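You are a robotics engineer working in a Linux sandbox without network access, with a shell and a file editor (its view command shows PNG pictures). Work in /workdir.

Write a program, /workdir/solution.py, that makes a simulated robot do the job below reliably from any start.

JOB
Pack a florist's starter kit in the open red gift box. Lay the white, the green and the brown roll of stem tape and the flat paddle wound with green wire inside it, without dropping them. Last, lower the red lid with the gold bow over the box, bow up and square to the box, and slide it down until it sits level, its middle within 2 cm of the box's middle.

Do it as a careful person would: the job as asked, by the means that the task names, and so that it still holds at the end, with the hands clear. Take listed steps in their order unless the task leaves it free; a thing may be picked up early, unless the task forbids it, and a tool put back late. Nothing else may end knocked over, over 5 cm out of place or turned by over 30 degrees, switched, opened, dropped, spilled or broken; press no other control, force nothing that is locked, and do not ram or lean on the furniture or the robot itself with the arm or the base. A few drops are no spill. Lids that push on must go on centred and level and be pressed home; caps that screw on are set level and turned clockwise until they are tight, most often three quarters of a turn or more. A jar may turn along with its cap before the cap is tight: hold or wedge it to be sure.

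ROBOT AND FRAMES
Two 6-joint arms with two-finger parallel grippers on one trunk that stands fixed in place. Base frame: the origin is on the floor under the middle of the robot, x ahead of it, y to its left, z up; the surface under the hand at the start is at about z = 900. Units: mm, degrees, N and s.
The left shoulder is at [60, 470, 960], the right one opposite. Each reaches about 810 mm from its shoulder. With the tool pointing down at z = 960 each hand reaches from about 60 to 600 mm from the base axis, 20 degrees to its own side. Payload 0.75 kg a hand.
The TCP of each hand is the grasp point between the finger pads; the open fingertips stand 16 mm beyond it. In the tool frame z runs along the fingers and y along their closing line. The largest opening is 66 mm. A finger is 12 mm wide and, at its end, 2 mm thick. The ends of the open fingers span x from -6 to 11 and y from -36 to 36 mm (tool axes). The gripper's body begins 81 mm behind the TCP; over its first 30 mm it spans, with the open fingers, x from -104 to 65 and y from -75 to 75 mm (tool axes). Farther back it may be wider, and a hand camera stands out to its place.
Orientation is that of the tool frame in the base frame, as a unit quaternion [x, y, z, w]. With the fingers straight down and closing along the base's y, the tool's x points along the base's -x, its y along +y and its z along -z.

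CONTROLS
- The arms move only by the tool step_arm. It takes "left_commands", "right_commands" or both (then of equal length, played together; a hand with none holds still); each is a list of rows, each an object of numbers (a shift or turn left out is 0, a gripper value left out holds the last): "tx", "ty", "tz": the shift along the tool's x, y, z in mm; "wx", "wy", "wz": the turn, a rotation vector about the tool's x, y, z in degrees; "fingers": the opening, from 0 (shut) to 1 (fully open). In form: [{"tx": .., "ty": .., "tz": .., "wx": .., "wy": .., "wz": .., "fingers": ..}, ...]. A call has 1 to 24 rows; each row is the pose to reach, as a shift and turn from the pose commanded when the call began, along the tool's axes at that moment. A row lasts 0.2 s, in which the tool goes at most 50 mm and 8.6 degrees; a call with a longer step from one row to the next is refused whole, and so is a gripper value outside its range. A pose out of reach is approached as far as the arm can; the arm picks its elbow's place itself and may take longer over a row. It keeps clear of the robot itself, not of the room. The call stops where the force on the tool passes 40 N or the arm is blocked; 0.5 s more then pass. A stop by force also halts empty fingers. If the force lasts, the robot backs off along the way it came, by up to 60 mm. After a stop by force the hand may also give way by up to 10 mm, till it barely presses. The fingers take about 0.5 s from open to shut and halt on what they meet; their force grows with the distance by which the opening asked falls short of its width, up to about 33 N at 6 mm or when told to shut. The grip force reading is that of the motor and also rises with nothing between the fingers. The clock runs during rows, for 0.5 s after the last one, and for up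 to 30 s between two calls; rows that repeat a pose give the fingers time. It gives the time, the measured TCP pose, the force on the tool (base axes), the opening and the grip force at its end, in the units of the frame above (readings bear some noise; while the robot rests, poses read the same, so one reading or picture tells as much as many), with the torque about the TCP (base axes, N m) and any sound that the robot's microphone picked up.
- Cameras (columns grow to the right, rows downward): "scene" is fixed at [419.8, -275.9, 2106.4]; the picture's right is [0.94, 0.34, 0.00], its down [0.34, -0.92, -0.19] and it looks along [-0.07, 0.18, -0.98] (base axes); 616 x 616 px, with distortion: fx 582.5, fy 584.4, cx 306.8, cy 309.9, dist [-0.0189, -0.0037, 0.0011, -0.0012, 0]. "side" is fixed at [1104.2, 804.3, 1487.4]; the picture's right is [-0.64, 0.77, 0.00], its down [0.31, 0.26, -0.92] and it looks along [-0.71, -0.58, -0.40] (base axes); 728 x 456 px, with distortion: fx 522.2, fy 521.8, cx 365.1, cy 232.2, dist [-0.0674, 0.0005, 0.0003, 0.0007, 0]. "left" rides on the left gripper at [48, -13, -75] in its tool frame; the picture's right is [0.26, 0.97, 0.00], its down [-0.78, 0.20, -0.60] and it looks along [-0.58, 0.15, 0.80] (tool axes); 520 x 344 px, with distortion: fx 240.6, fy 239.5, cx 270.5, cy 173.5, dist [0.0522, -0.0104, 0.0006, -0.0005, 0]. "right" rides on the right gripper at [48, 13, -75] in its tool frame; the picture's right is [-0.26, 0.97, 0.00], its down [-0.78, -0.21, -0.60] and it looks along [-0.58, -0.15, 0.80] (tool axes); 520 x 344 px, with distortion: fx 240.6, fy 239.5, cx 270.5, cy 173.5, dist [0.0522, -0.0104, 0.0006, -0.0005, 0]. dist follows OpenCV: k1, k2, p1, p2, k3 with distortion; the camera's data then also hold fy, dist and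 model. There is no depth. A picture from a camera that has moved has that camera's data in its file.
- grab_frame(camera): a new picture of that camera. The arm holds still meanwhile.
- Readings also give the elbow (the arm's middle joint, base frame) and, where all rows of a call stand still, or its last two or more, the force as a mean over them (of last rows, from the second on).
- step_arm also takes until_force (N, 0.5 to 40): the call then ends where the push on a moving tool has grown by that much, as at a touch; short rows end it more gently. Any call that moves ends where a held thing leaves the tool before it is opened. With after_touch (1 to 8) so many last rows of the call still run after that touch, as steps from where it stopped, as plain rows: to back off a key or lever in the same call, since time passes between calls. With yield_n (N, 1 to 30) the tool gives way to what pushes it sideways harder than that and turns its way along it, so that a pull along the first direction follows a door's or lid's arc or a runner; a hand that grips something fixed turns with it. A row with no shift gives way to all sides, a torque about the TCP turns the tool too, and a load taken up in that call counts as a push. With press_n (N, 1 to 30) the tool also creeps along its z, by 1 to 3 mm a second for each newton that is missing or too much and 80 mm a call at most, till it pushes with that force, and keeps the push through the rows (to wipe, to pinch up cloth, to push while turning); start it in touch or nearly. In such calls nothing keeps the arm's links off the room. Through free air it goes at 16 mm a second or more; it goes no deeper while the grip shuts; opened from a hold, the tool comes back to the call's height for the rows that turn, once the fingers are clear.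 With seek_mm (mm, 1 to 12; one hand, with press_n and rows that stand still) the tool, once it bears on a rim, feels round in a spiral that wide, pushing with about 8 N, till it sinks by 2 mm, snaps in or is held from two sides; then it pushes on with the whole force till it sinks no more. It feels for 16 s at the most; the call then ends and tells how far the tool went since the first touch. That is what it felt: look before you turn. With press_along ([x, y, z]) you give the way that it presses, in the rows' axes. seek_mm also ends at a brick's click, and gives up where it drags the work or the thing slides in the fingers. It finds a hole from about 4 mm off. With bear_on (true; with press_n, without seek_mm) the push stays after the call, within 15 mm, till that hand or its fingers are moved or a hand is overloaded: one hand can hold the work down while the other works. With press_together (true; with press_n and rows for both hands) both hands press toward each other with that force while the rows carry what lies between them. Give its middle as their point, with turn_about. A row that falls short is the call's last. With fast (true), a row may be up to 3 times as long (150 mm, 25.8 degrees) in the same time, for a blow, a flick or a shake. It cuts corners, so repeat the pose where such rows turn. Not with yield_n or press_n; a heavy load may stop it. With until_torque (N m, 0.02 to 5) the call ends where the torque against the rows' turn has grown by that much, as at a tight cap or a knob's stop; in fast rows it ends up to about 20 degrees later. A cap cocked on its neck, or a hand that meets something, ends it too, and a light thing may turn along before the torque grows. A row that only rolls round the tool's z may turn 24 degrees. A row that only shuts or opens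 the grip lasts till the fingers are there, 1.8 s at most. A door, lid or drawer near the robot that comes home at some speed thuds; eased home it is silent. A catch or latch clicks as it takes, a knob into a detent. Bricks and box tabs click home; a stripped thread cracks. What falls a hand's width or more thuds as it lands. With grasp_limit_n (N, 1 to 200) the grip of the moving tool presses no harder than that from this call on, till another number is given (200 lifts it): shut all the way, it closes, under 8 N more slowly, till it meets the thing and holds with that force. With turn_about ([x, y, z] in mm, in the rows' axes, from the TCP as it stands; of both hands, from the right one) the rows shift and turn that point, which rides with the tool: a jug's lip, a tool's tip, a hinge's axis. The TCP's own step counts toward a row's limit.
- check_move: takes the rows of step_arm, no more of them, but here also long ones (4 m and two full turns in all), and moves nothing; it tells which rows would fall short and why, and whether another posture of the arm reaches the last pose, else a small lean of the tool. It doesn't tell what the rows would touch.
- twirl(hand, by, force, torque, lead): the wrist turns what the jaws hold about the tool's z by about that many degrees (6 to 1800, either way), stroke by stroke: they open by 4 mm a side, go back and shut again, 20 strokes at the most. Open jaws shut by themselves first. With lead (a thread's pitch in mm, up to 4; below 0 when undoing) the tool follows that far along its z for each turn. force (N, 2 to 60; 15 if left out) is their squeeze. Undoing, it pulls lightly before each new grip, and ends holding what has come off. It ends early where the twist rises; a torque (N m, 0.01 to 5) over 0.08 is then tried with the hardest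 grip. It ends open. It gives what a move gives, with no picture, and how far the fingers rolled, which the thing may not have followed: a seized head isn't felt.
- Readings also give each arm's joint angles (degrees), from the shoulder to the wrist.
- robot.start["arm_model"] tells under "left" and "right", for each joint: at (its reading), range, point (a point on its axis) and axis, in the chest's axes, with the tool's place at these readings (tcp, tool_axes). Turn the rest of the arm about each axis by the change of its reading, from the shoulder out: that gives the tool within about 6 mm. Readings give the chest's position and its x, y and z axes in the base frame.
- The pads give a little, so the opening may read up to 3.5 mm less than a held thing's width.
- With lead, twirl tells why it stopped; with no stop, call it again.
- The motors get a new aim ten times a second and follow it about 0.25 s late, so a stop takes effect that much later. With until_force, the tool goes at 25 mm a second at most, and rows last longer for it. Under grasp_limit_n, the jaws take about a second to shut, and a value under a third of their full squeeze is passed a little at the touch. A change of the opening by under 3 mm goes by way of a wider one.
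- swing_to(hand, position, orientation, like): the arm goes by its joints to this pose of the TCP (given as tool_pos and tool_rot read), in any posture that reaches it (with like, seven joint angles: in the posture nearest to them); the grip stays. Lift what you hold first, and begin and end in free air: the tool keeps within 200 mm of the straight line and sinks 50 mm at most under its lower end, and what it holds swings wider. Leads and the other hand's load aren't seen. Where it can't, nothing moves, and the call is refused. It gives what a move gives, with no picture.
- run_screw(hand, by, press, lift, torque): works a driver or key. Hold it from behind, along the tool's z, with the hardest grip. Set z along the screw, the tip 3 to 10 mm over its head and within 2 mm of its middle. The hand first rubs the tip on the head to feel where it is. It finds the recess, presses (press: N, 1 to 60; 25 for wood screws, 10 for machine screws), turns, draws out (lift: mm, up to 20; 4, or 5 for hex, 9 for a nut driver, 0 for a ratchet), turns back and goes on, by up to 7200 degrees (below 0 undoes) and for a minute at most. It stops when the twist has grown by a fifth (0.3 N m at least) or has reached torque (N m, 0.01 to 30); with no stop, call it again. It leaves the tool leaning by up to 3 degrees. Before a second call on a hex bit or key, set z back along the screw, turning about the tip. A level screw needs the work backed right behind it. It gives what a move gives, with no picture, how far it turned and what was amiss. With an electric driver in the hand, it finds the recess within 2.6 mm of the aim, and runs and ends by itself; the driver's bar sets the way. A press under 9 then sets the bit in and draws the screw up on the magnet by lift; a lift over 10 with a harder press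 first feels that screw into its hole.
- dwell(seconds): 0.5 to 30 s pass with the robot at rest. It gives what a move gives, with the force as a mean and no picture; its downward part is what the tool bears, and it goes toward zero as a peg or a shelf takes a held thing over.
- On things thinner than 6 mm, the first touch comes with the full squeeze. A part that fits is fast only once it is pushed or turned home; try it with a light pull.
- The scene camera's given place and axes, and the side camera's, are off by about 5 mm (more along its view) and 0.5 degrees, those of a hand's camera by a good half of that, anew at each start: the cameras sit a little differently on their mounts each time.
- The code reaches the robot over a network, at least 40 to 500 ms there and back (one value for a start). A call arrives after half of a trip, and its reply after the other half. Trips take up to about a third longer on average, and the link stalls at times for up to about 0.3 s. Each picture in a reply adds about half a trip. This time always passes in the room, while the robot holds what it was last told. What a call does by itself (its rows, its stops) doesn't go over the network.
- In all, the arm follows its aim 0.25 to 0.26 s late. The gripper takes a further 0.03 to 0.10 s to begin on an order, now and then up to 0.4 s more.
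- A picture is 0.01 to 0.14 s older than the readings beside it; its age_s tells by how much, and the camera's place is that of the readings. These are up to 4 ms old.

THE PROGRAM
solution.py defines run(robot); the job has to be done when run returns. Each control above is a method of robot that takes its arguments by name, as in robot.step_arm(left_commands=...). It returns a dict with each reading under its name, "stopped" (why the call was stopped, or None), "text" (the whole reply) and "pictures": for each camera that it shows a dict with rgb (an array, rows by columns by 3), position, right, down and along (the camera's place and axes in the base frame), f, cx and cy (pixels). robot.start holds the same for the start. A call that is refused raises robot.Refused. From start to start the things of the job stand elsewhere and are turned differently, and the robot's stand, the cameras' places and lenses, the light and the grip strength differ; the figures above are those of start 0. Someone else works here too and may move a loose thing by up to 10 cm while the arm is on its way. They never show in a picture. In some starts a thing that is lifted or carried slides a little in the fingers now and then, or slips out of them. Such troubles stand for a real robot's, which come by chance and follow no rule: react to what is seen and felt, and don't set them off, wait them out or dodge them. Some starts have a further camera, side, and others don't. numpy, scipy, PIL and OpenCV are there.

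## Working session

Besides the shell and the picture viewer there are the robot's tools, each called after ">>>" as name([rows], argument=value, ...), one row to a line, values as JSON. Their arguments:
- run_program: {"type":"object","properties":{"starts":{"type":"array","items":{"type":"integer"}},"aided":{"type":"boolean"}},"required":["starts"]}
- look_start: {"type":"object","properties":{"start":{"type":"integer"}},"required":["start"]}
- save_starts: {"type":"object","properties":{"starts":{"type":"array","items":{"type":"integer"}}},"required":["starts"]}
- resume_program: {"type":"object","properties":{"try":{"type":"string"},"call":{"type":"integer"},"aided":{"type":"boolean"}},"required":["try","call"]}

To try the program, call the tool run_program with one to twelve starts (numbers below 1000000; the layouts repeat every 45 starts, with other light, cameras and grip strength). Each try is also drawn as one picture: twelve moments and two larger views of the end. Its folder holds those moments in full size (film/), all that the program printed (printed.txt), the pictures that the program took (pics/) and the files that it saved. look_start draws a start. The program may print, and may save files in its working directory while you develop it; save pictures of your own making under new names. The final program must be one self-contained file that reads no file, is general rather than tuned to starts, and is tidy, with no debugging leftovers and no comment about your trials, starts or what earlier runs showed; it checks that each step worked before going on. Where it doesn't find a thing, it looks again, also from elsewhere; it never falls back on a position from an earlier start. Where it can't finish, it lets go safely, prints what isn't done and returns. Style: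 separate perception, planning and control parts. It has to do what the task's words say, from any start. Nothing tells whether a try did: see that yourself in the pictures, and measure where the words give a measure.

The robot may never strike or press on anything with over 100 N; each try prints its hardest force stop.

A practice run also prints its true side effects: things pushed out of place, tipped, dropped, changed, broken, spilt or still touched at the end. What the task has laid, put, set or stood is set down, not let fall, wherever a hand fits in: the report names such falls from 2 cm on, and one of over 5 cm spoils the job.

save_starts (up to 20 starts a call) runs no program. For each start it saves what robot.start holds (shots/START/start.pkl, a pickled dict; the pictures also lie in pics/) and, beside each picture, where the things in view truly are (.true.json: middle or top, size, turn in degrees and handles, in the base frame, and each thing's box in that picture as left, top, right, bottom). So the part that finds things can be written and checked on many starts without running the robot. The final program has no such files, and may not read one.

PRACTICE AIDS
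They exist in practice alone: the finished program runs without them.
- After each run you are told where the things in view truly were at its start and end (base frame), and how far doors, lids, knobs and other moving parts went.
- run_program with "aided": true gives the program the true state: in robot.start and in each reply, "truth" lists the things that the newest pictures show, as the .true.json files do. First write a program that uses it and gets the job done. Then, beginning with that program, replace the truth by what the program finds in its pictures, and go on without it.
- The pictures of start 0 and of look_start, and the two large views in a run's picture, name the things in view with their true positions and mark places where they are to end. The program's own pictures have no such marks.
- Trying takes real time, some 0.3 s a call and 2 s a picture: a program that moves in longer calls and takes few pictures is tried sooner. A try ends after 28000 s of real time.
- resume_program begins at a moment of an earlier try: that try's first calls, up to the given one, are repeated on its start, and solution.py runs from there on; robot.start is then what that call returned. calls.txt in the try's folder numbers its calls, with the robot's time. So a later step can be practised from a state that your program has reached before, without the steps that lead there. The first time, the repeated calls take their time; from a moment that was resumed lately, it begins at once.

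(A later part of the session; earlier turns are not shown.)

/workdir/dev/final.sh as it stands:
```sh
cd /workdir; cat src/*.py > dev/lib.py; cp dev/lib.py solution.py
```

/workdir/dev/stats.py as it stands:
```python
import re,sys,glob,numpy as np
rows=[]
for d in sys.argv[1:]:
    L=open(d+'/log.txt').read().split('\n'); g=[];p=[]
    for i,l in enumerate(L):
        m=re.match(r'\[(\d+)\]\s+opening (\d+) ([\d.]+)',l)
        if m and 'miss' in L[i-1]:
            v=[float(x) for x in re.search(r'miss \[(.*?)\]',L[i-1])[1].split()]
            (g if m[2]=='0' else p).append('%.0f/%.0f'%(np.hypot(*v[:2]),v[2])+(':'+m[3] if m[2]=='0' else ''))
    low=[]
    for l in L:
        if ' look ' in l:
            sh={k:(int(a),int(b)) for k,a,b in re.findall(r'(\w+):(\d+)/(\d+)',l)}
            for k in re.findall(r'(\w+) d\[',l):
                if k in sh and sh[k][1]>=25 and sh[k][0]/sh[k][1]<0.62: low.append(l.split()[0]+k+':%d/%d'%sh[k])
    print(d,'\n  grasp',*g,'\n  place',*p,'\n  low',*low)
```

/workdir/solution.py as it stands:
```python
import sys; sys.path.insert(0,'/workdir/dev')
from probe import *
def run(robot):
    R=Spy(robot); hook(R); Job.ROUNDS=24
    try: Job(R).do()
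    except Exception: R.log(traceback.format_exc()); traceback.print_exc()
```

View /workdir/v/m.png

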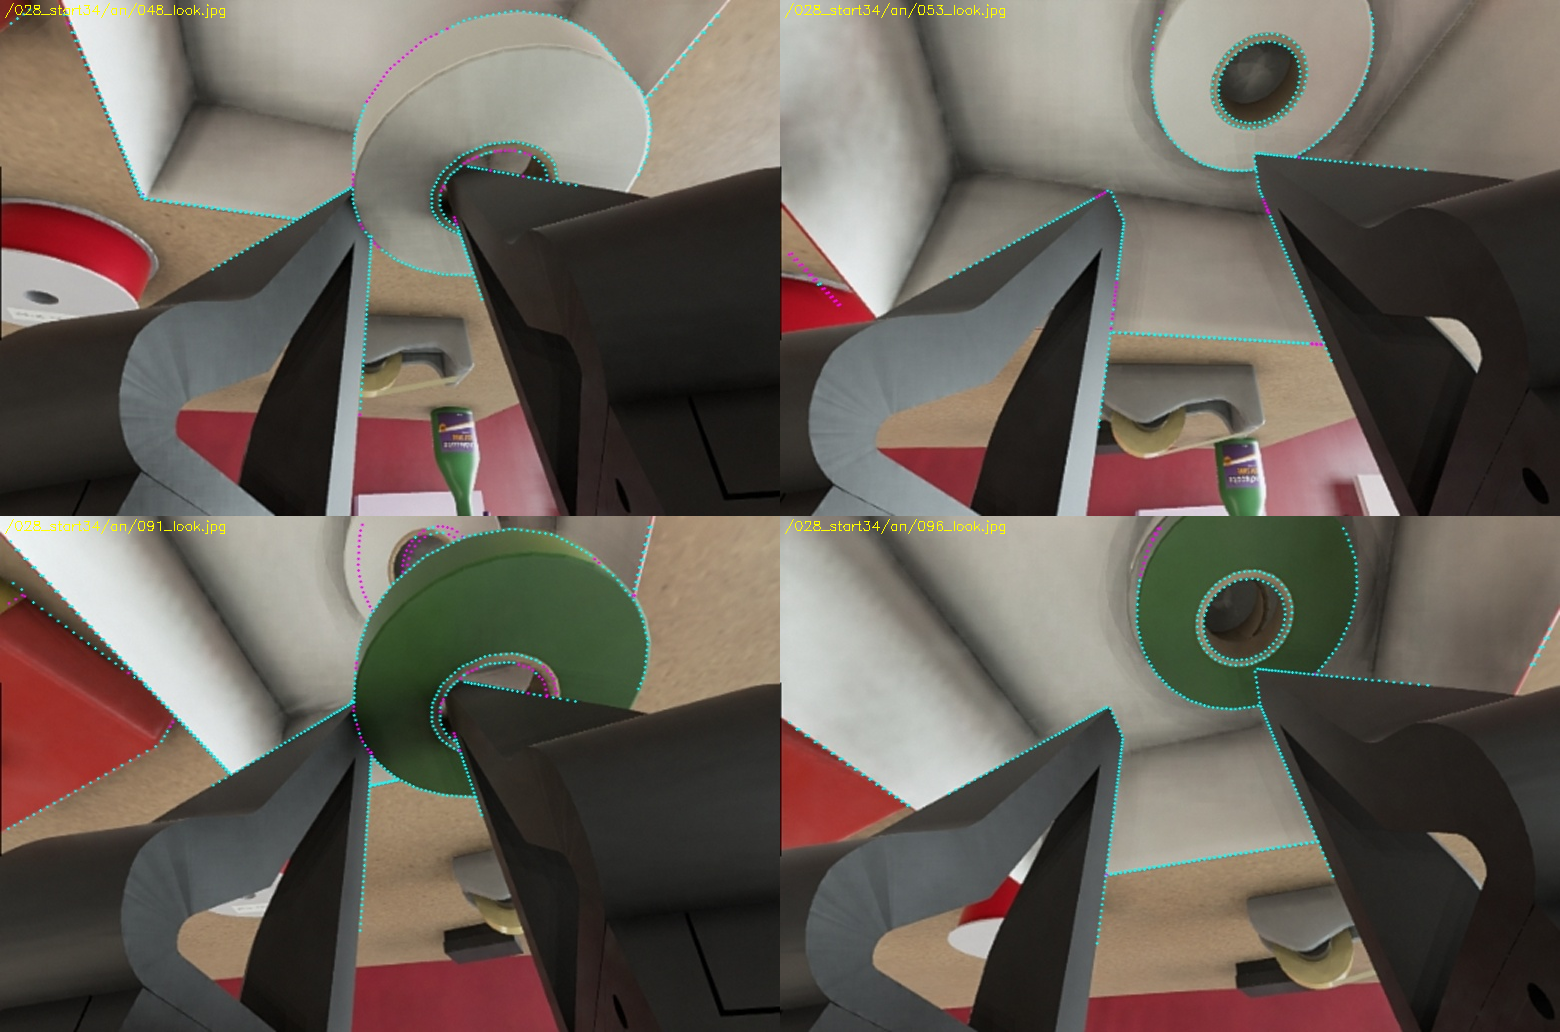

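>>> run_program(starts=[450000,450046,450092,450138,450184,450230,450276,450322,450368,450414,450460,450506], aided=true)

```text
start 450000: the program ran to its end; ended at 311 s after 139 calls; force stops 0; side effects: none; picture: runs/029_start450000/film.png
truly, at the start (base frame, mm): stem tape middle [587.0, 200.0, 906.0], turned -23.0 degrees; gift box top [536.0, 28.0, 904.0], turned 156.0 degrees; stem tape middle [478.0, 215.0, 906.0], turned 2.0 degrees; stem tape middle [315.0, 67.0, 906.0], turned 165.0 degrees; paddle of florist wire middle [351.0, -126.0, 909.0], turned -106.0 degrees; box lid middle [527.0, -317.0, 926.0], turned -34.0 degrees; gift box middle [536.0, 28.0, 936.0], turned 156.0 degrees
truly, at the end (base frame, mm): stem tape middle [523.0, 34.0, 910.0], turned -35.0 degrees; gift box top [540.0, 27.0, 904.0], turned 155.0 degrees; stem tape middle [520.0, 34.0, 923.0], turned 4.0 degrees; stem tape middle [521.0, 35.0, 936.0], turned -177.0 degrees; paddle of florist wire middle [525.0, 36.0, 952.0], turned -116.0 degrees; box lid middle [541.0, 27.0, 972.0], turned 65.0 degrees; gift box middle [540.0, 27.0, 936.0], turned 155.0 degrees
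Setback: the brown roll isn't where it was expected.
The kit is in the box and the lid is on.

start 450046: the program ran to its end; ended at 353 s after 174 calls; force stops 0; side effects: none; picture: runs/029_start450046/film.png
truly, at the start (base frame, mm): stem tape middle [499.0, 326.0, 906.0], turned -126.0 degrees; gift box top [561.0, 67.0, 904.0], turned 17.0 degrees; stem tape middle [372.0, 395.0, 906.0], turned -158.0 degrees; stem tape middle [343.0, 185.0, 906.0], turned -154.0 degrees; paddle of florist wire middle [319.0, -61.0, 909.0], turned 35.0 degrees; box lid middle [567.0, -188.0, 926.0], turned -21.0 degrees; gift box middle [561.0, 67.0, 936.0], turned 17.0 degrees
truly, at the end (base frame, mm): stem tape middle [557.0, 84.0, 910.0], turned 177.0 degrees; stem tape middle [556.0, 83.0, 923.0], turned 144.0 degrees; stem tape middle [556.0, 83.0, 936.0], turned 178.0 degrees; paddle of florist wire middle [556.0, 79.0, 952.0], turned 152.0 degrees; box lid middle [558.0, 66.0, 972.0], turned 107.0 degrees; gift box middle [559.0, 66.0, 936.0], turned 17.0 degrees
The kit is in the box and the lid is on.

start 450092: the program ran to its end; ended at 294 s after 128 calls; force stops 0; side effects: none; picture: runs/029_start450092/film.png
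truly, at the start (base frame, mm): stem tape middle [495.0, 262.0, 906.0], turned 158.0 degrees; gift box top [538.0, -7.0, 904.0], turned 106.0 degrees; stem tape middle [369.0, 290.0, 906.0], turned -93.0 degrees; stem tape middle [358.0, 100.0, 906.0], turned 38.0 degrees; paddle of florist wire middle [373.0, -60.0, 909.0], turned 86.0 degrees; box lid middle [541.0, -221.0, 926.0], turned -178.0 degrees; gift box middle [538.0, -7.0, 936.0], turned 106.0 degrees
truly, at the end (base frame, mm): stem tape middle [528.0, 12.0, 910.0], turned 117.0 degrees; gift box top [533.0, -5.0, 904.0], turned 108.0 degrees; stem tape middle [530.0, 7.0, 923.0], turned -133.0 degrees; stem tape middle [529.0, 11.0, 936.0], turned 45.0 degrees; paddle of florist wire middle [538.0, 9.0, 952.0], turned 32.0 degrees; box lid middle [533.0, -6.0, 972.0], turned -162.0 degrees; gift box middle [533.0, -5.0, 936.0], turned 108.0 degrees
The kit is in the box and the lid is on.

start 450138: the program ran to its end; ended at 302 s after 140 calls; force stops 0; side effects: none; picture: runs/029_start450138/film.png
truly, at the start (base frame, mm): stem tape middle [457.0, 183.0, 906.0], turned -70.0 degrees; gift box top [481.0, -58.0, 904.0], turned 4.0 degrees; stem tape middle [323.0, 75.0, 906.0], turned -18.0 degrees; stem tape middle [325.0, -41.0, 906.0], turned -38.0 degrees; paddle of florist wire middle [312.0, -192.0, 909.0], turned 105.0 degrees; box lid middle [502.0, -361.0, 926.0], turned -87.0 degrees; gift box middle [481.0, -58.0, 936.0], turned 4.0 degrees
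truly, at the end (base frame, mm): stem tape middle [482.0, -35.0, 910.0], turned -110.0 degrees; gift box top [482.0, -56.0, 904.0], turned 4.0 degrees; stem tape middle [483.0, -41.0, 923.0], turned -57.0 degrees; stem tape middle [485.0, -40.0, 936.0], turned -48.0 degrees; paddle of florist wire middle [481.0, -40.0, 952.0], turned 35.0 degrees; box lid middle [481.0, -56.0, 972.0], turned -176.0 degrees; gift box middle [482.0, -56.0, 936.0], turned 4.0 degrees
Setback: the green roll isn't where it was expected.
The kit is in the box and the lid is on.

start 450184: the program ran to its end; ended at 351 s after 152 calls; force stops 0; side effects: none; picture: runs/029_start450184/film.png
truly, at the start (base frame, mm): stem tape middle [577.0, 186.0, 906.0], turned 143.0 degrees; gift box top [525.0, -15.0, 904.0], turned -100.0 degrees; stem tape middle [431.0, 239.0, 906.0], turned -140.0 degrees; stem tape middle [310.0, 32.0, 906.0], turned 73.0 degrees; paddle of florist wire middle [315.0, -186.0, 909.0], turned 48.0 degrees; box lid middle [489.0, -298.0, 926.0], turned -82.0 degrees; gift box middle [525.0, -15.0, 936.0], turned -100.0 degrees
truly, at the end (base frame, mm): stem tape middle [506.0, -12.0, 910.0], turned 161.0 degrees; gift box top [526.0, -14.0, 904.0], turned -100.0 degrees; stem tape middle [512.0, -12.0, 923.0], turned -122.0 degrees; stem tape middle [512.0, -17.0, 936.0], turned 79.0 degrees; paddle of florist wire middle [519.0, -18.0, 952.0], turned 64.0 degrees; box lid middle [526.0, -15.0, 972.0], turned -101.0 degrees; gift box middle [526.0, -14.0, 936.0], turned -100.0 degrees
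The kit is in the box and the lid is on.

start 450230: the program ran to its end; ended at 301 s after 151 calls; force stops 0; side effects: none; picture: runs/029_start450230/film.png
truly, at the start (base frame, mm): stem tape middle [468.0, 334.0, 906.0], turned -172.0 degrees; gift box top [550.0, 117.0, 904.0], turned 69.0 degrees; stem tape middle [314.0, 248.0, 906.0], turned 85.0 degrees; stem tape middle [327.0, 145.0, 906.0], turned -21.0 degrees; paddle of florist wire middle [309.0, -56.0, 909.0], turned -75.0 degrees; box lid middle [583.0, -187.0, 926.0], turned -96.0 degrees; gift box middle [550.0, 117.0, 936.0], turned 69.0 degrees
truly, at the end (base frame, mm): stem tape middle [533.0, 121.0, 910.0], turned -178.0 degrees; gift box top [551.0, 116.0, 904.0], turned 69.0 degrees; stem tape middle [533.0, 120.0, 923.0], turned 107.0 degrees; stem tape middle [536.0, 119.0, 936.0], turned 0.0 degrees; paddle of florist wire middle [538.0, 118.0, 952.0], turned -66.0 degrees; box lid middle [551.0, 115.0, 972.0], turned -21.0 degrees; gift box middle [551.0, 116.0, 936.0], turned 69.0 degrees
The kit is in the box and the lid is on.

start 450276: the program ran to its end; ended at 441 s after 193 calls; force stops 0; side effects: none; picture: runs/029_start450276/film.png
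truly, at the start (base frame, mm): stem tape middle [500.0, 112.0, 906.0], turned 91.0 degrees; gift box top [539.0, -44.0, 904.0], turned -174.0 degrees; stem tape middle [323.0, 121.0, 906.0], turned -54.0 degrees; stem tape middle [302.0, 6.0, 906.0], turned 31.0 degrees; paddle of florist wire middle [345.0, -299.0, 909.0], turned -43.0 degrees; box lid middle [529.0, -301.0, 926.0], turned 15.0 degrees; gift box middle [539.0, -44.0, 936.0], turned -174.0 degrees
truly, at the end (base frame, mm): stem tape middle [554.0, -83.0, 910.0], turned 6.0 degrees; stem tape middle [558.0, -81.0, 923.0], turned -107.0 degrees; stem tape middle [554.0, -82.0, 936.0], turned -23.0 degrees; paddle of florist wire middle [562.0, -83.0, 952.0], turned 50.0 degrees; box lid middle [575.0, -83.0, 972.0], turned 5.0 degrees; gift box middle [574.0, -82.0, 936.0], turned -175.0 degrees
Setback: the box isn't where it was expected.
The kit is in the box and the lid is on.

start 450322: the program ran to its end; ended at 343 s after 165 calls; force stops 0; side effects: none; picture: runs/029_start450322/film.png
truly, at the start (base frame, mm): stem tape middle [636.0, 297.0, 906.0], turned 17.0 degrees; gift box top [553.0, 120.0, 904.0], turned -90.0 degrees; stem tape middle [499.0, 384.0, 906.0], turned -72.0 degrees; stem tape middle [401.0, 237.0, 906.0], turned -173.0 degrees; paddle of florist wire middle [344.0, -22.0, 909.0], turned -32.0 degrees; box lid middle [568.0, -110.0, 926.0], turned -173.0 degrees; gift box middle [553.0, 120.0, 936.0], turned -90.0 degrees
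truly, at the end (base frame, mm): stem tape middle [531.0, 119.0, 910.0], turned 10.0 degrees; stem tape middle [533.0, 116.0, 923.0], turned -63.0 degrees; stem tape middle [535.0, 116.0, 936.0], turned -145.0 degrees; paddle of florist wire middle [538.0, 114.0, 952.0], turned -45.0 degrees; box lid middle [553.0, 123.0, 972.0], turned 0.0 degrees; gift box middle [553.0, 123.0, 936.0], turned -90.0 degrees
Setback: the fingers don't get down at the white roll.
The kit is in the box and the lid is on.

start 450368: the program ran to its end; ended at 396 s after 174 calls; force stops 0; side effects: none; picture: runs/029_start450368/film.png
truly, at the start (base frame, mm): stem tape middle [605.0, 123.0, 906.0], turned 153.0 degrees; gift box top [450.0, -96.0, 904.0], turned -90.0 degrees; stem tape middle [342.0, 164.0, 906.0], turned 4.0 degrees; stem tape middle [317.0, -124.0, 906.0], turned 4.0 degrees; paddle of florist wire middle [335.0, -274.0, 909.0], turned 100.0 degrees; box lid middle [529.0, -330.0, 926.0], turned -91.0 degrees; gift box middle [450.0, -96.0, 936.0], turned -90.0 degrees
truly, at the end (base frame, mm): stem tape middle [468.0, -84.0, 910.0], turned 172.0 degrees; stem tape middle [472.0, -83.0, 923.0], turned 31.0 degrees; stem tape middle [409.0, -126.0, 910.0], turned -56.0 degrees; paddle of florist wire middle [465.0, -90.0, 939.0], turned 90.0 degrees; box lid middle [445.0, -104.0, 972.0], turned -180.0 degrees; gift box middle [445.0, -102.0, 936.0], turned -90.0 degrees
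The kit is in the box and the lid is on.

start 450414: the program ran to its end; ended at 355 s after 160 calls; force stops 0; side effects: none; picture: runs/029_start450414/film.png
truly, at the start (base frame, mm): stem tape middle [529.0, 304.0, 906.0], turned 120.0 degrees; gift box top [547.0, 83.0, 904.0], turned -79.0 degrees; stem tape middle [393.0, 255.0, 906.0], turned 8.0 degrees; stem tape middle [307.0, 120.0, 906.0], turned 6.0 degrees; paddle of florist wire middle [313.0, -69.0, 909.0], turned 71.0 degrees; box lid middle [506.0, -159.0, 926.0], turned 68.0 degrees; gift box middle [547.0, 83.0, 936.0], turned -79.0 degrees
truly, at the end (base frame, mm): stem tape middle [545.0, 102.0, 910.0], turned 57.0 degrees; gift box top [548.0, 83.0, 904.0], turned -79.0 degrees; stem tape middle [547.0, 96.0, 923.0], turned -40.0 degrees; stem tape middle [548.0, 96.0, 936.0], turned -10.0 degrees; paddle of florist wire middle [547.0, 89.0, 952.0], turned 161.0 degrees; box lid middle [548.0, 84.0, 972.0], turned 101.0 degrees; gift box middle [548.0, 83.0, 936.0], turned -79.0 degrees
Setback: the brown roll isn't where it was expected.
The kit is in the box and the lid is on.

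start 450460: the program ran to its end; ended at 300 s after 151 calls; force stops 0; side effects: none; picture: runs/029_start450460/film.png
truly, at the start (base frame, mm): stem tape middle [567.0, 257.0, 906.0], turned -41.0 degrees; gift box top [590.0, 75.0, 904.0], turned -80.0 degrees; stem tape middle [453.0, 265.0, 906.0], turned -99.0 degrees; stem tape middle [358.0, 73.0, 906.0], turned 141.0 degrees; paddle of florist wire middle [365.0, -68.0, 909.0], turned 103.0 degrees; box lid middle [490.0, -260.0, 926.0], turned -67.0 degrees; gift box middle [590.0, 75.0, 936.0], turned -80.0 degrees
truly, at the end (base frame, mm): stem tape middle [590.0, 95.0, 910.0], turned -87.0 degrees; stem tape middle [595.0, 96.0, 923.0], turned -133.0 degrees; stem tape middle [599.0, 101.0, 936.0], turned 170.0 degrees; paddle of florist wire middle [597.0, 90.0, 952.0], turned 145.0 degrees; box lid middle [591.0, 75.0, 972.0], turned -80.0 degrees; gift box middle [591.0, 75.0, 936.0], turned -80.0 degrees
The kit is in the box and the lid is on.

start 450506: the program ran to its end; ended at 361 s after 171 calls; force stops 0; side effects: none; picture: runs/029_start450506/film.png
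truly, at the start (base frame, mm): stem tape middle [461.0, 246.0, 906.0], turned -140.0 degrees; gift box top [553.0, 39.0, 904.0], turned -108.0 degrees; stem tape middle [340.0, 170.0, 906.0], turned -53.0 degrees; stem tape middle [307.0, 3.0, 906.0], turned 171.0 degrees; paddle of florist wire middle [376.0, -198.0, 909.0], turned -136.0 degrees; box lid middle [509.0, -372.0, 926.0], turned -173.0 degrees; gift box middle [553.0, 39.0, 936.0], turned -108.0 degrees
truly, at the end (base frame, mm): stem tape middle [532.0, 43.0, 910.0], turned -130.0 degrees; gift box top [554.0, 37.0, 904.0], turned -109.0 degrees; stem tape middle [533.0, 43.0, 923.0], turned -27.0 degrees; stem tape middle [530.0, 37.0, 936.0], turned -156.0 degrees; paddle of florist wire middle [539.0, 40.0, 952.0], turned -63.0 degrees; box lid middle [553.0, 36.0, 972.0], turned -19.0 degrees; gift box middle [554.0, 37.0, 936.0], turned -109.0 degrees
The kit is in the box and the lid is on.
```

```bash
cd /workdir; ls runs | tail -3; head -3 solution.py; python3 dev/stats.py runs/029_*; echo; sed -n 1,26p runs/029_start450322/log.txt | cut -c1-280
```

```text
029_start450414
029_start450460
029_start450506
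import sys; sys.path.insert(0,'/workdir/dev')
from probe import *
def run(robot):
runs/029_start450000 
  grasp 1/-0:22.1 1/0:22.4 1/-0:22.7 0/1:49.5 1/2:15.1 
  place 1/-4 2/-3 0/-3 1/-2 
  low [61]brown:5/188
runs/029_start450046 
  grasp 1/1:22.1 1/1:22.4 1/-0:22.6 2/-0:49.2 1/2:49.0 0/0:14.8 0/2:15.0 
  place 1/-4 1/-3 1/-3 1/-3 1/-3 1/-2 
  low
runs/029_start450092 
  grasp 1/0:22.1 1/-1:22.7 1/-1:21.9 0/2:49.1 0/1:15.3 
  place 1/-4 1/-3 1/-3 1/-3 
  low
runs/029_start450138 
  grasp 1/-0:22.0 1/-1:22.1 1/0:22.3 1/0:49.3 2/1:15.5 
  place 2/-3 1/-3 1/-3 1/-3 
  low [39]green:0/188
runs/029_start450184 
  grasp 1/0:21.9 1/0:23.0 0/-0:23.0 1/0:49.6 1/0:14.9 1/0:15.2 
  place 1/-4 1/-2 2/-3 1/-3 1/-2 
  low [125]lid:121/238 [131]lid:157/256
runs/029_start450230 
  grasp 1/-0:21.0 0/-1:21.4 1/-0:21.2 0/1:49.1 0/2:15.2 0/1:15.5 
  place 2/-4 1/-2 1/-3 2/-3 1/-2 
  low
runs/029_start450276 
  grasp 2/1:21.0 1/2:22.5 1/0:21.8 1/0:23.0 1/-0:22.7 0/0:49.3 1/1:15.2 1/0:15.0 
  place 2/-3 1/-0 2/-4 1/-2 1/-3 2/-3 1/-3 
  low [46]box:14/241 [172]lid:158/257
runs/029_start450322 
  grasp 1/2:21.7 1/0:21.9 0/-0:22.3 2/0:49.4 0/-1:15.5 0/0:15.4 
  place 0/-4 1/-3 1/-3 2/-3 2/-3 
  low
runs/029_start450368 
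  grasp 1/0:23.0 1/1:21.6 1/1:21.3 0/0:21.3 1/1:21.7 0/0:49.5 2/2:15.7 
  place 1/-2 0/-3 0/-2 2/-1 1/-3 2/-4 
  low
runs/029_start450414 
  grasp 1/0:22.1 0/0:22.2 1/-0:22.4 1/1:49.4 1/-0:15.1 1/1:15.5 
  place 1/-3 1/-3 1/-3 2/-3 0/-3 
  low [60]brown:0/212 [143]box:49/88
runs/029_start450460 
  grasp 1/0:22.3 1/1:22.5 1/-0:22.9 1/1:49.3 2/-0:15.5 1/2:15.3 
  place 1/-3 1/-3 1/-3 2/-2 2/-2 
  low
runs/029_start450506 
  grasp 1/-0:21.8 1/-0:22.8 1/-1:22.3 1/0:49.4 0/2:49.1 1/0:15.1 1/1:15.3 
  place 2/-4 2/-3 2/-3 1/-4 1/-2 1/-3 
  low

[5] survey box(555.5 115.6 900.0 y0.2 t0.0)T(553 120 z900-972 y-90 t0) lid(572.4 -114.7 900.0 y7.2 t0.0)T(568 -110 z900-952 y-173 t0) white(638.4 293.3 900.0 y0.0 t0.0)T(636 297 z900-913 y17 t0) green(501.0 377.1 900.0 y0.0 t0.0)T(499 384 z900-913 y-72 t0) brown(403.8 229.8 900.0
[7] look box:180/196 lid:5/5 white:15/15 green:66/67 brown:54/62 paddle:30/31 c1 dh [0.3 -8.0 -0.4 -2.1 -0.4 0.5]
[11] look box:251/267 lid:123/135 white:13/14 paddle:76/116 c1 dh [3.4 -3.3 2.7 -0.2 -1.4 -2.0]
[13] === PLAN white roll left lean 17 final True merit 4.2 end (534.5 115.6 903.5 y0.2 t0.0) stretch 563 555 7s
[16] look white:139/150 c1 dh [-0.8 2.0 0.3 -0.0 0.1 0.0] white d[0.5 -2.2 -0.0 0.0 -0.0 0.0] (638.9 291.1 900.0 y0.0 t0.0) T(636 297 z900-913 y17 t0)
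[17]   miss [-0.7 0.2 0.3 -0.1 -0.1 0.1] F [7.6 -1.2 7.3] w 39.0
[18] look white:187/190 c0 dh [0.1 -0.1 -0.2 -0.2 0.2 0.0] white d[0.1 -0.1 0.0 0.0 -0.0 0.0] (639.0 291.0 900.0 y0.0 t0.0) T(636 297 z900-913 y17 t0)
[19]   miss [-1.4 0.8 -2.9 -0.0 0.3 0.1] F [29.9 -7.9 3.4] w 39.0
[20] look white:193/195 c0 dh [0.0 0.0 -0.1 -0.1 0.1 0.0] white d[-0.0 -0.2 0.0 0.0 -0.0 0.0] (639.0 290.8 900.0 y0.0 t0.0) T(636 297 z900-913 y17 t0)
[21]   miss [-1.3 0.3 -7.2 0.1 0.7 0.1] F [25.9 -7.2 4.0] w 39.0
[21] TROUBLE the fingers don't get down at the white roll
[21] PRINT Setback: the fingers don't get down at the white roll.
[25] survey
[25] === PLAN white roll left lean 17 final True merit 4.2 end (534.5 115.6 903.5 y0.2 t0.0) stretch 563 555 0s
[28] look white:140/146 c1 dh [-0.1 0.6 -0.4 -0.0 0.0 0.0] white d[0.1 -2.0 0.0 0.0 -0.0 -0.0] (638.4 291.1 900.0 y0.0 t0.0) T(636 297 z900-913 y17 t0)
[29]   miss [-2.0 -0.5 -0.6 -0.1 -0.1 -0.1] F [7.1 -2.6 6.8] w 39.0
[30] look white:187/190 c0 dh [0.0 -0.0 0.2 -0.1 0.0 0.0] white d[0.1 0.1 -0.0 0.0 -0.0 -0.0] (638.5 291.3 900.0 y0.0 t0.0) T(636 297 z900-913 y17 t0)
[31]   miss [-0.9 0.5 -1.7 -0.0 0.3 0.0] F [30.3 -9.5 2.9] w 39.0
[32] look white:197/199 c1 dh [-0.1 -0.0 0.8 -0.0 0.0 -0.0] white d[0.4 0.1 -0.0 0.0 -0.0 0.0] (639.0 291.4 900.0 y0.0 t0.0) T(636 297 z900-913 y17 t0)
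[33]   miss [0.4 1.0 1.5 0.1 0.1 0.1] F [7.2 -3.6 5.7] w 39.0
[34]   opening 0 21.7
[35]   miss [-0.4 0.5 0.1 -0.1 -0.1 0.0] F [-4.5 1.2 -9.9] w 21.7
[36] look white:156/171 c1 dh [0.0 0.0 0.0 0.0 0.0 0.0] white d[1.0 -0.8 -0.2 0.0 -0.1 1.1] (638.4 290.1 924.7 y-1.1 t0.4) T(635 295 z925-938 y15 t0) box d[0.0 0.0 0.0 0.0 0.0 0.0] (555.5 115.6 900.0 y0.2 t0.0) T(553 120 z900-972 y-90 t0)
[38] look box:144/166 lid:16/19 white:148/171 c4 dh [1.5 0.5 -0.0 0.3 -0.4 0.3] white d[0.0 -0.1 -0.2 0.6 -0.8 0.1] (537.7 115.1 1000.3 y0.1 t1.8) T(534 119 z998-1014 y16 t2) box d[-0.3 0.0 0.0 -0.0 0.0 -0.2] (555.2 115.6 900.0 y0.0 t0.0) T(553 120 z900-972 y-90 t0)
[39]   miss [1.4 -0.4 2.3 0.0 0.0 -0.3] F [0.6 -0.7 4.9] w 21.4
[40]   miss [-0.1 0.2 -3.5 0.2 0.4 0.0] F [8.7 -7.6 14.0] w 21.4
```

```bash
cd /workdir; grep -n "PLAN\|PULL\|TROUBLE\|survey" runs/029_start450368/log.txt | cut -c1-240; echo; grep -n "PLAN\|PULL\|TROUBLE\|survey" runs/029_start450276/log.txt | cut -c1-240
```

```text
1:[5] survey box(443.5 -91.7 900.0 y0.2 t0.0)T(450 -96 z900-972 y-90 t0) lid(523.1 -323.9 900.0 y89.6 t0.0)T(529 -330 z900-952 y-91 t0) white(597.8 127.8 900.0 y0.0 t0.0)T(605 123 z900-913 y153 t0) green(334.2 166.4 900.0 y0.0 t0.0)T(342 16
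4:[13] === PLAN white roll left lean 32 final False merit 2.4 end (325.0 35.0 900.0 y0.0 t0.0) stretch 550 507 5s
20:[35] survey
21:[35] === PLAN white roll right lean 12 final True merit 7.7 end (464.4 -77.6 903.5 y60.2 t0.0) stretch 541 540 0s
37:[57] survey box(438.8 -89.2 900.0 y0.3 t0.0)T(445 -94 z900-972 y-90 t0) white(461.6 -74.5 903.5 y60.1 t0.0)T(468 -80 z904-917 y172 t0)
38:[57] === PLAN green roll left lean 0 final False merit 5.3 end (325.0 35.0 900.0 y0.0 t0.0) stretch 450 525 3s
54:[78] survey
55:[78] === PLAN green roll right lean 17 final True merit 7.6 end (461.6 -74.5 916.6 y45.3 t0.0) stretch 522 529 0s
71:[100] survey
72:[100] === PLAN brown roll right lean 0 final True merit 7.1 end (404.0 -117.3 903.5 y0.3 t0.0) stretch 457 535 0s
88:[122] survey box(438.9 -94.6 900.0 y0.4 t0.0)T(445 -99 z900-972 y-90 t0) white(461.7 -79.9 903.5 y60.2 t0.0)T(468 -85 z904-917 y172 t0) green(462.1 -80.1 916.6 y45.4 t0.0)T(468 -84 z917-930 y31 t0) brown(403.9 -120.3 903.5 y0.3 t0.0)T(41
89:[122] === PLAN paddle right lean 10 final True merit 4.6 end (452.8 -87.5 929.7 y90.4 t0.0) stretch 359 558 5s
105:[143] survey
106:[143] === PLAN lid right lean 25 final True merit 7.1 end (439.3 -93.8 972.1 y0.5 t0.0) stretch 503 531 0s
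128:[174] survey

1:[5] survey box(527.8 -35.1 900.0 y5.7 t0.0)T(539 -44 z900-972 y-174 t0) lid(517.6 -291.7 900.0 y15.2 t0.0)T(529 -301 z900-952 y15 t0) white(489.3 122.2 900.0 y0.0 t0.0)T(500 112 z900-913 y91 t0) green(312.0 130.6 900.0 y-0.0 t0.0)T(323 12
4:[13] === PLAN white roll left lean 0 final False merit 0.8 end (395.0 35.0 900.0 y0.0 t0.0) stretch 567 570 7s
20:[35] survey
21:[35] === PLAN white roll right lean 22 final True merit 3.1 end (506.9 -37.2 903.5 y5.8 t0.0) stretch 548 570 0s
31:[46] TROUBLE the box isn't where it was expected
37:[54] survey box(564.0 -77.4 900.0 y5.1 t0.0)T(575 -87 z900-972 y-175 t0) white(392.6 37.5 900.0 y0.0 t0.0)T(404 27 z900-913 y45 t0)
38:[54] === PLAN white roll right lean 22 final True merit 3.6 end (543.0 -79.2 903.5 y5.1 t0.0) stretch 545 566 0s
54:[76] survey
55:[76] === PLAN green roll right lean 32 final True merit 3.2 end (550.2 -78.3 916.6 y5.0 t0.0) stretch 549 545 4s
71:[98] survey
72:[98] === PLAN brown roll right lean 32 final True merit 5.0 end (545.8 -79.0 929.7 y5.0 t0.0) stretch 441 547 0s
88:[120] survey
89:[120] === PLAN paddle right lean 32 final True merit 5.0 end (550.5 -78.2 942.8 y50.0 t0.0) stretch 346 553 2s
105:[142] survey
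106:[142] === PLAN lid right lean 0 final False merit 3.3 end (360.0 -175.0 900.0 y60.0 t0.0) stretch 536 465 2s
122:[162] survey
123:[162] === PLAN lid right lean 49 final True merit 5.0 end (564.6 -76.9 972.1 y5.0 t0.0) stretch 304 548 0s
145:[193] survey
```

>>> run_program(starts=[720012,720058,720105,720153,720206,720252,720298,720344,720390,720436,720482,720528], aided=true)

```text
start 720012: the program ran to its end; ended at 336 s after 174 calls; force stops 0; side effects: none; picture: runs/030_start720012/film.png
truly, at the start (base frame, mm): stem tape middle [327.0, 157.0, 906.0], turned 96.0 degrees; gift box top [510.0, -33.0, 904.0], turned 87.0 degrees; stem tape middle [331.0, 260.0, 906.0], turned 88.0 degrees; stem tape middle [310.0, 35.0, 906.0], turned 72.0 degrees; paddle of florist wire middle [306.0, -124.0, 909.0], turned 83.0 degrees; box lid middle [511.0, -258.0, 926.0], turned -107.0 degrees; gift box middle [510.0, -33.0, 936.0], turned 87.0 degrees
truly, at the end (base frame, mm): stem tape middle [515.0, -53.0, 910.0], turned 98.0 degrees; stem tape middle [513.0, -47.0, 923.0], turned 164.0 degrees; stem tape middle [520.0, -47.0, 936.0], turned 49.0 degrees; paddle of florist wire middle [510.0, -44.0, 952.0], turned 43.0 degrees; box lid middle [511.0, -31.0, 972.0], turned 177.0 degrees; gift box middle [511.0, -30.0, 936.0], turned 87.0 degrees
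The kit is in the box and the lid is on.

start 720058: the program ran to its end; ended at 488 s after 197 calls; force stops 0; side effects: none; picture: runs/030_start720058/film.png
truly, at the start (base frame, mm): stem tape middle [574.0, 82.0, 906.0], turned -68.0 degrees; gift box top [471.0, -75.0, 904.0], turned 99.0 degrees; stem tape middle [463.0, 77.0, 906.0], turned 51.0 degrees; stem tape middle [307.0, -23.0, 906.0], turned 112.0 degrees; paddle of florist wire middle [341.0, -305.0, 909.0], turned -85.0 degrees; box lid middle [516.0, -358.0, 926.0], turned 79.0 degrees; gift box middle [471.0, -75.0, 936.0], turned 99.0 degrees
truly, at the end (base frame, mm): stem tape middle [492.0, -53.0, 910.0], turned -97.0 degrees; stem tape middle [492.0, -53.0, 923.0], turned 31.0 degrees; stem tape middle [442.0, -104.0, 910.0], turned 61.0 degrees; paddle of florist wire middle [494.0, -61.0, 939.0], turned -96.0 degrees; box lid middle [472.0, -72.0, 972.0], turned 9.0 degrees; gift box middle [472.0, -72.0, 936.0], turned 100.0 degrees
Setback: the white roll isn't where it was expected.
The kit is in the box and the lid is on.

start 720105: the program ran to its end; ended at 316 s after 162 calls; force stops 0; side effects: none; picture: runs/030_start720105/film.png
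truly, at the start (base frame, mm): stem tape middle [532.0, 183.0, 906.0], turned 120.0 degrees; gift box top [567.0, -80.0, 904.0], turned -161.0 degrees; stem tape middle [403.0, 25.0, 906.0], turned -149.0 degrees; stem tape middle [372.0, -75.0, 906.0], turned -3.0 degrees; paddle of florist wire middle [350.0, -239.0, 909.0], turned 5.0 degrees; box lid middle [540.0, -378.0, 926.0], turned -9.0 degrees; gift box middle [567.0, -80.0, 936.0], turned -161.0 degrees
truly, at the end (base frame, mm): stem tape middle [548.0, -86.0, 910.0], turned 33.0 degrees; stem tape middle [553.0, -84.0, 923.0], turned 171.0 degrees; stem tape middle [552.0, -83.0, 936.0], turned -22.0 degrees; paddle of florist wire middle [563.0, -81.0, 952.0], turned 51.0 degrees; box lid middle [567.0, -80.0, 972.0], turned 21.0 degrees; gift box middle [568.0, -80.0, 936.0], turned -159.0 degrees
Setback: the white roll isn't where it was expected.
The kit is in the box and the lid is on.

start 720153: the program ran to its end; ended at 431 s after 215 calls; force stops 0; side effects: none; picture: runs/030_start720153/film.png
truly, at the start (base frame, mm): stem tape middle [715.0, 318.0, 906.0], turned 24.0 degrees; gift box top [595.0, 120.0, 904.0], turned -90.0 degrees; stem tape middle [449.0, 397.0, 906.0], turned 115.0 degrees; stem tape middle [399.0, 229.0, 906.0], turned -72.0 degrees; paddle of florist wire middle [418.0, 14.0, 909.0], turned 41.0 degrees; box lid middle [681.0, -89.0, 926.0], turned 89.0 degrees; gift box middle [595.0, 120.0, 936.0], turned -90.0 degrees
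truly, at the end (base frame, mm): stem tape middle [577.0, 115.0, 910.0], turned 41.0 degrees; stem tape middle [576.0, 116.0, 923.0], turned 129.0 degrees; stem tape middle [576.0, 115.0, 936.0], turned -44.0 degrees; paddle of florist wire middle [584.0, 116.0, 952.0], turned 136.0 degrees; box lid middle [596.0, 115.0, 972.0], turned -179.0 degrees; gift box middle [596.0, 116.0, 936.0], turned -89.0 degrees
truly, parts that move: leaf shine spray trigger turns from 0 (shut) to 20 (open) degrees: -0 at the start, -0 to -0 on the way, -0 at the end
Setback: the green roll isn't where it was expected.
The kit is in the box and the lid is on.

start 720206: the program ran to its end; ended at 282 s after 131 calls; force stops 0; side effects: none; picture: runs/030_start720206/film.png
truly, at the start (base frame, mm): stem tape middle [466.0, 165.0, 906.0], turned 7.0 degrees; gift box top [488.0, 2.0, 904.0], turned -80.0 degrees; stem tape middle [325.0, 215.0, 906.0], turned -165.0 degrees; stem tape middle [311.0, -9.0, 906.0], turned 95.0 degrees; paddle of florist wire middle [309.0, -198.0, 909.0], turned 100.0 degrees; box lid middle [510.0, -227.0, 926.0], turned 169.0 degrees; gift box middle [488.0, 2.0, 936.0], turned -80.0 degrees
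truly, at the end (base frame, mm): stem tape middle [487.0, 23.0, 910.0], turned -27.0 degrees; gift box top [489.0, 4.0, 904.0], turned -80.0 degrees; stem tape middle [491.0, 23.0, 923.0], turned 168.0 degrees; stem tape middle [492.0, 23.0, 936.0], turned 74.0 degrees; paddle of florist wire middle [495.0, 18.0, 952.0], turned 55.0 degrees; box lid middle [488.0, 3.0, 972.0], turned -170.0 degrees; gift box middle [489.0, 4.0, 936.0], turned -80.0 degrees
The kit is in the box and the lid is on.

start 720252: the program ran to its end; ended at 311 s after 162 calls; force stops 0; side effects: none; picture: runs/030_start720252/film.png
truly, at the start (base frame, mm): stem tape middle [662.0, 292.0, 906.0], turned 175.0 degrees; gift box top [579.0, 138.0, 904.0], turned -101.0 degrees; stem tape middle [472.0, 374.0, 906.0], turned 166.0 degrees; stem tape middle [350.0, 214.0, 906.0], turned -59.0 degrees; paddle of florist wire middle [339.0, -35.0, 909.0], turned -21.0 degrees; box lid middle [595.0, -154.0, 926.0], turned 108.0 degrees; gift box middle [579.0, 138.0, 936.0], turned -101.0 degrees
truly, at the end (base frame, mm): stem tape middle [562.0, 157.0, 910.0], turned -162.0 degrees; gift box top [578.0, 137.0, 904.0], turned -101.0 degrees; stem tape middle [568.0, 158.0, 923.0], turned 173.0 degrees; stem tape middle [567.0, 158.0, 936.0], turned -16.0 degrees; paddle of florist wire middle [568.0, 152.0, 952.0], turned -56.0 degrees; box lid middle [578.0, 136.0, 972.0], turned 169.0 degrees; gift box middle [578.0, 137.0, 936.0], turned -101.0 degrees
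The kit is in the box and the lid is on.

start 720298: the program ran to its end; ended at 322 s after 159 calls; force stops 0; side effects: none; picture: runs/030_start720298/film.png
truly, at the start (base frame, mm): stem tape middle [577.0, 280.0, 906.0], turned 26.0 degrees; gift box top [495.0, 35.0, 904.0], turned -98.0 degrees; stem tape middle [336.0, 309.0, 906.0], turned -18.0 degrees; stem tape middle [301.0, 99.0, 906.0], turned 1.0 degrees; paddle of florist wire middle [313.0, -27.0, 909.0], turned -73.0 degrees; box lid middle [399.0, -244.0, 926.0], turned -162.0 degrees; gift box middle [495.0, 35.0, 936.0], turned -98.0 degrees
truly, at the end (base frame, mm): stem tape middle [478.0, 33.0, 910.0], turned 31.0 degrees; stem tape middle [481.0, 31.0, 923.0], turned -2.0 degrees; stem tape middle [481.0, 29.0, 936.0], turned 45.0 degrees; paddle of florist wire middle [483.0, 35.0, 952.0], turned -53.0 degrees; box lid middle [497.0, 32.0, 972.0], turned -7.0 degrees; gift box middle [496.0, 33.0, 936.0], turned -97.0 degrees
Setback: the brown roll isn't where it was expected.
The kit is in the box and the lid is on.

start 720344: the program ran to its end; ended at 285 s after 131 calls; force stops 0; side effects: none; picture: runs/030_start720344/film.png
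truly, at the start (base frame, mm): stem tape middle [611.0, 200.0, 906.0], turned -48.0 degrees; gift box top [498.0, -1.0, 904.0], turned -176.0 degrees; stem tape middle [429.0, 230.0, 906.0], turned 3.0 degrees; stem tape middle [335.0, 34.0, 906.0], turned -153.0 degrees; paddle of florist wire middle [362.0, -174.0, 909.0], turned 96.0 degrees; box lid middle [569.0, -209.0, 926.0], turned -2.0 degrees; gift box middle [498.0, -1.0, 936.0], turned -176.0 degrees
truly, at the end (base frame, mm): stem tape middle [498.0, 22.0, 910.0], turned -87.0 degrees; gift box top [494.0, 0.0, 904.0], turned -175.0 degrees; stem tape middle [497.0, 14.0, 923.0], turned -53.0 degrees; stem tape middle [501.0, 15.0, 936.0], turned -163.0 degrees; paddle of florist wire middle [499.0, 15.0, 952.0], turned 50.0 degrees; box lid middle [493.0, 0.0, 972.0], turned 5.0 degrees; gift box middle [494.0, 0.0, 936.0], turned -175.0 degrees
The kit is in the box and the lid is on.

start 720390: the program ran to its end; ended at 355 s after 171 calls; force stops 0; side effects: none; picture: runs/030_start720390/film.png
truly, at the start (base frame, mm): stem tape middle [546.0, 355.0, 906.0], turned 137.0 degrees; gift box top [596.0, 114.0, 904.0], turned 171.0 degrees; stem tape middle [379.0, 313.0, 906.0], turned 31.0 degrees; stem tape middle [352.0, 153.0, 906.0], turned -126.0 degrees; paddle of florist wire middle [337.0, -18.0, 909.0], turned -143.0 degrees; box lid middle [530.0, -195.0, 926.0], turned 67.0 degrees; gift box middle [596.0, 114.0, 936.0], turned 171.0 degrees
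truly, at the end (base frame, mm): stem tape middle [578.0, 113.0, 910.0], turned 141.0 degrees; gift box top [597.0, 110.0, 904.0], turned 170.0 degrees; stem tape middle [578.0, 114.0, 923.0], turned 34.0 degrees; stem tape middle [584.0, 116.0, 936.0], turned -91.0 degrees; paddle of florist wire middle [589.0, 108.0, 952.0], turned -10.0 degrees; box lid middle [597.0, 109.0, 972.0], turned 170.0 degrees; gift box middle [597.0, 110.0, 936.0], turned 170.0 degrees
The kit is in the box and the lid is on.

start 720436: the program ran to its end; ended at 271 s after 133 calls; force stops 0; side effects: none; picture: runs/030_start720436/film.png
truly, at the start (base frame, mm): stem tape middle [645.0, 178.0, 906.0], turned 76.0 degrees; gift box top [542.0, 27.0, 904.0], turned -78.0 degrees; stem tape middle [329.0, 248.0, 906.0], turned 174.0 degrees; stem tape middle [323.0, 150.0, 906.0], turned -33.0 degrees; paddle of florist wire middle [406.0, -54.0, 909.0], turned 90.0 degrees; box lid middle [594.0, -213.0, 926.0], turned -115.0 degrees; gift box middle [542.0, 27.0, 936.0], turned -78.0 degrees
truly, at the end (base frame, mm): stem tape middle [542.0, 49.0, 910.0], turned 30.0 degrees; gift box top [543.0, 29.0, 904.0], turned -78.0 degrees; stem tape middle [541.0, 44.0, 923.0], turned 141.0 degrees; stem tape middle [547.0, 44.0, 936.0], turned -50.0 degrees; paddle of florist wire middle [550.0, 40.0, 952.0], turned 42.0 degrees; box lid middle [543.0, 29.0, 972.0], turned -168.0 degrees; gift box middle [543.0, 29.0, 936.0], turned -78.0 degrees
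truly, parts that move: leaf shine spray trigger turns from 0 (shut) to 20 (open) degrees: -0 at the start, -0 to -0 on the way, -0 at the end
The kit is in the box and the lid is on.

start 720482: the program ran to its end; ended at 306 s after 159 calls; force stops 0; side effects: none; picture: runs/030_start720482/film.png
truly, at the start (base frame, mm): stem tape middle [595.0, 340.0, 906.0], turned -76.0 degrees; gift box top [586.0, 120.0, 904.0], turned -90.0 degrees; stem tape middle [459.0, 352.0, 906.0], turned 66.0 degrees; stem tape middle [309.0, 92.0, 906.0], turned 171.0 degrees; paddle of florist wire middle [428.0, -5.0, 909.0], turned -177.0 degrees; box lid middle [547.0, -145.0, 926.0], turned 172.0 degrees; gift box middle [586.0, 120.0, 936.0], turned -90.0 degrees
truly, at the end (base frame, mm): stem tape middle [566.0, 116.0, 910.0], turned -64.0 degrees; gift box top [587.0, 118.0, 904.0], turned -90.0 degrees; stem tape middle [567.0, 117.0, 923.0], turned 78.0 degrees; stem tape middle [573.0, 117.0, 936.0], turned -132.0 degrees; paddle of florist wire middle [580.0, 117.0, 952.0], turned 165.0 degrees; box lid middle [587.0, 117.0, 972.0], turned 0.0 degrees; gift box middle [587.0, 118.0, 936.0], turned -90.0 degrees
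truly, parts that move: leaf shine spray trigger turns from 0 (shut) to 20 (open) degrees: -0 at the start, -0 to -0 on the way, -0 at the end
Setback: the green roll isn't where it was expected.
The kit is in the box and the lid is on.

start 720528: the program ran to its end; ended at 381 s after 198 calls; force stops 0; side effects: none; picture: runs/030_start720528/film.png
truly, at the start (base frame, mm): stem tape middle [631.0, 352.0, 906.0], turned -133.0 degrees; gift box top [573.0, -24.0, 904.0], turned 107.0 degrees; stem tape middle [390.0, 339.0, 906.0], turned 45.0 degrees; stem tape middle [472.0, 219.0, 906.0], turned 149.0 degrees; paddle of florist wire middle [387.0, -46.0, 909.0], turned 140.0 degrees; box lid middle [535.0, -253.0, 926.0], turned 61.0 degrees; gift box middle [573.0, -24.0, 936.0], turned 107.0 degrees
truly, at the end (base frame, mm): stem tape middle [551.0, -21.0, 910.0], turned 118.0 degrees; stem tape middle [556.0, -22.0, 923.0], turned 31.0 degrees; stem tape middle [549.0, -22.0, 936.0], turned 156.0 degrees; paddle of florist wire middle [563.0, -21.0, 952.0], turned -148.0 degrees; box lid middle [571.0, -21.0, 972.0], turned 18.0 degrees; gift box middle [570.0, -20.0, 936.0], turned 108.0 degrees
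The kit is in the box and the lid is on.
```

```bash
cd /workdir; sh dev/final.sh; md5sum solution.py dev/fallback_v3.py; python3 dev/unused.py
```

```text
0d849b2c605cb46aa29d514a9d3c31d4  solution.py
0d849b2c605cb46aa29d514a9d3c31d4  dev/fallback_v3.py
unused: ['run']
lines 1606 max 113
[]
```

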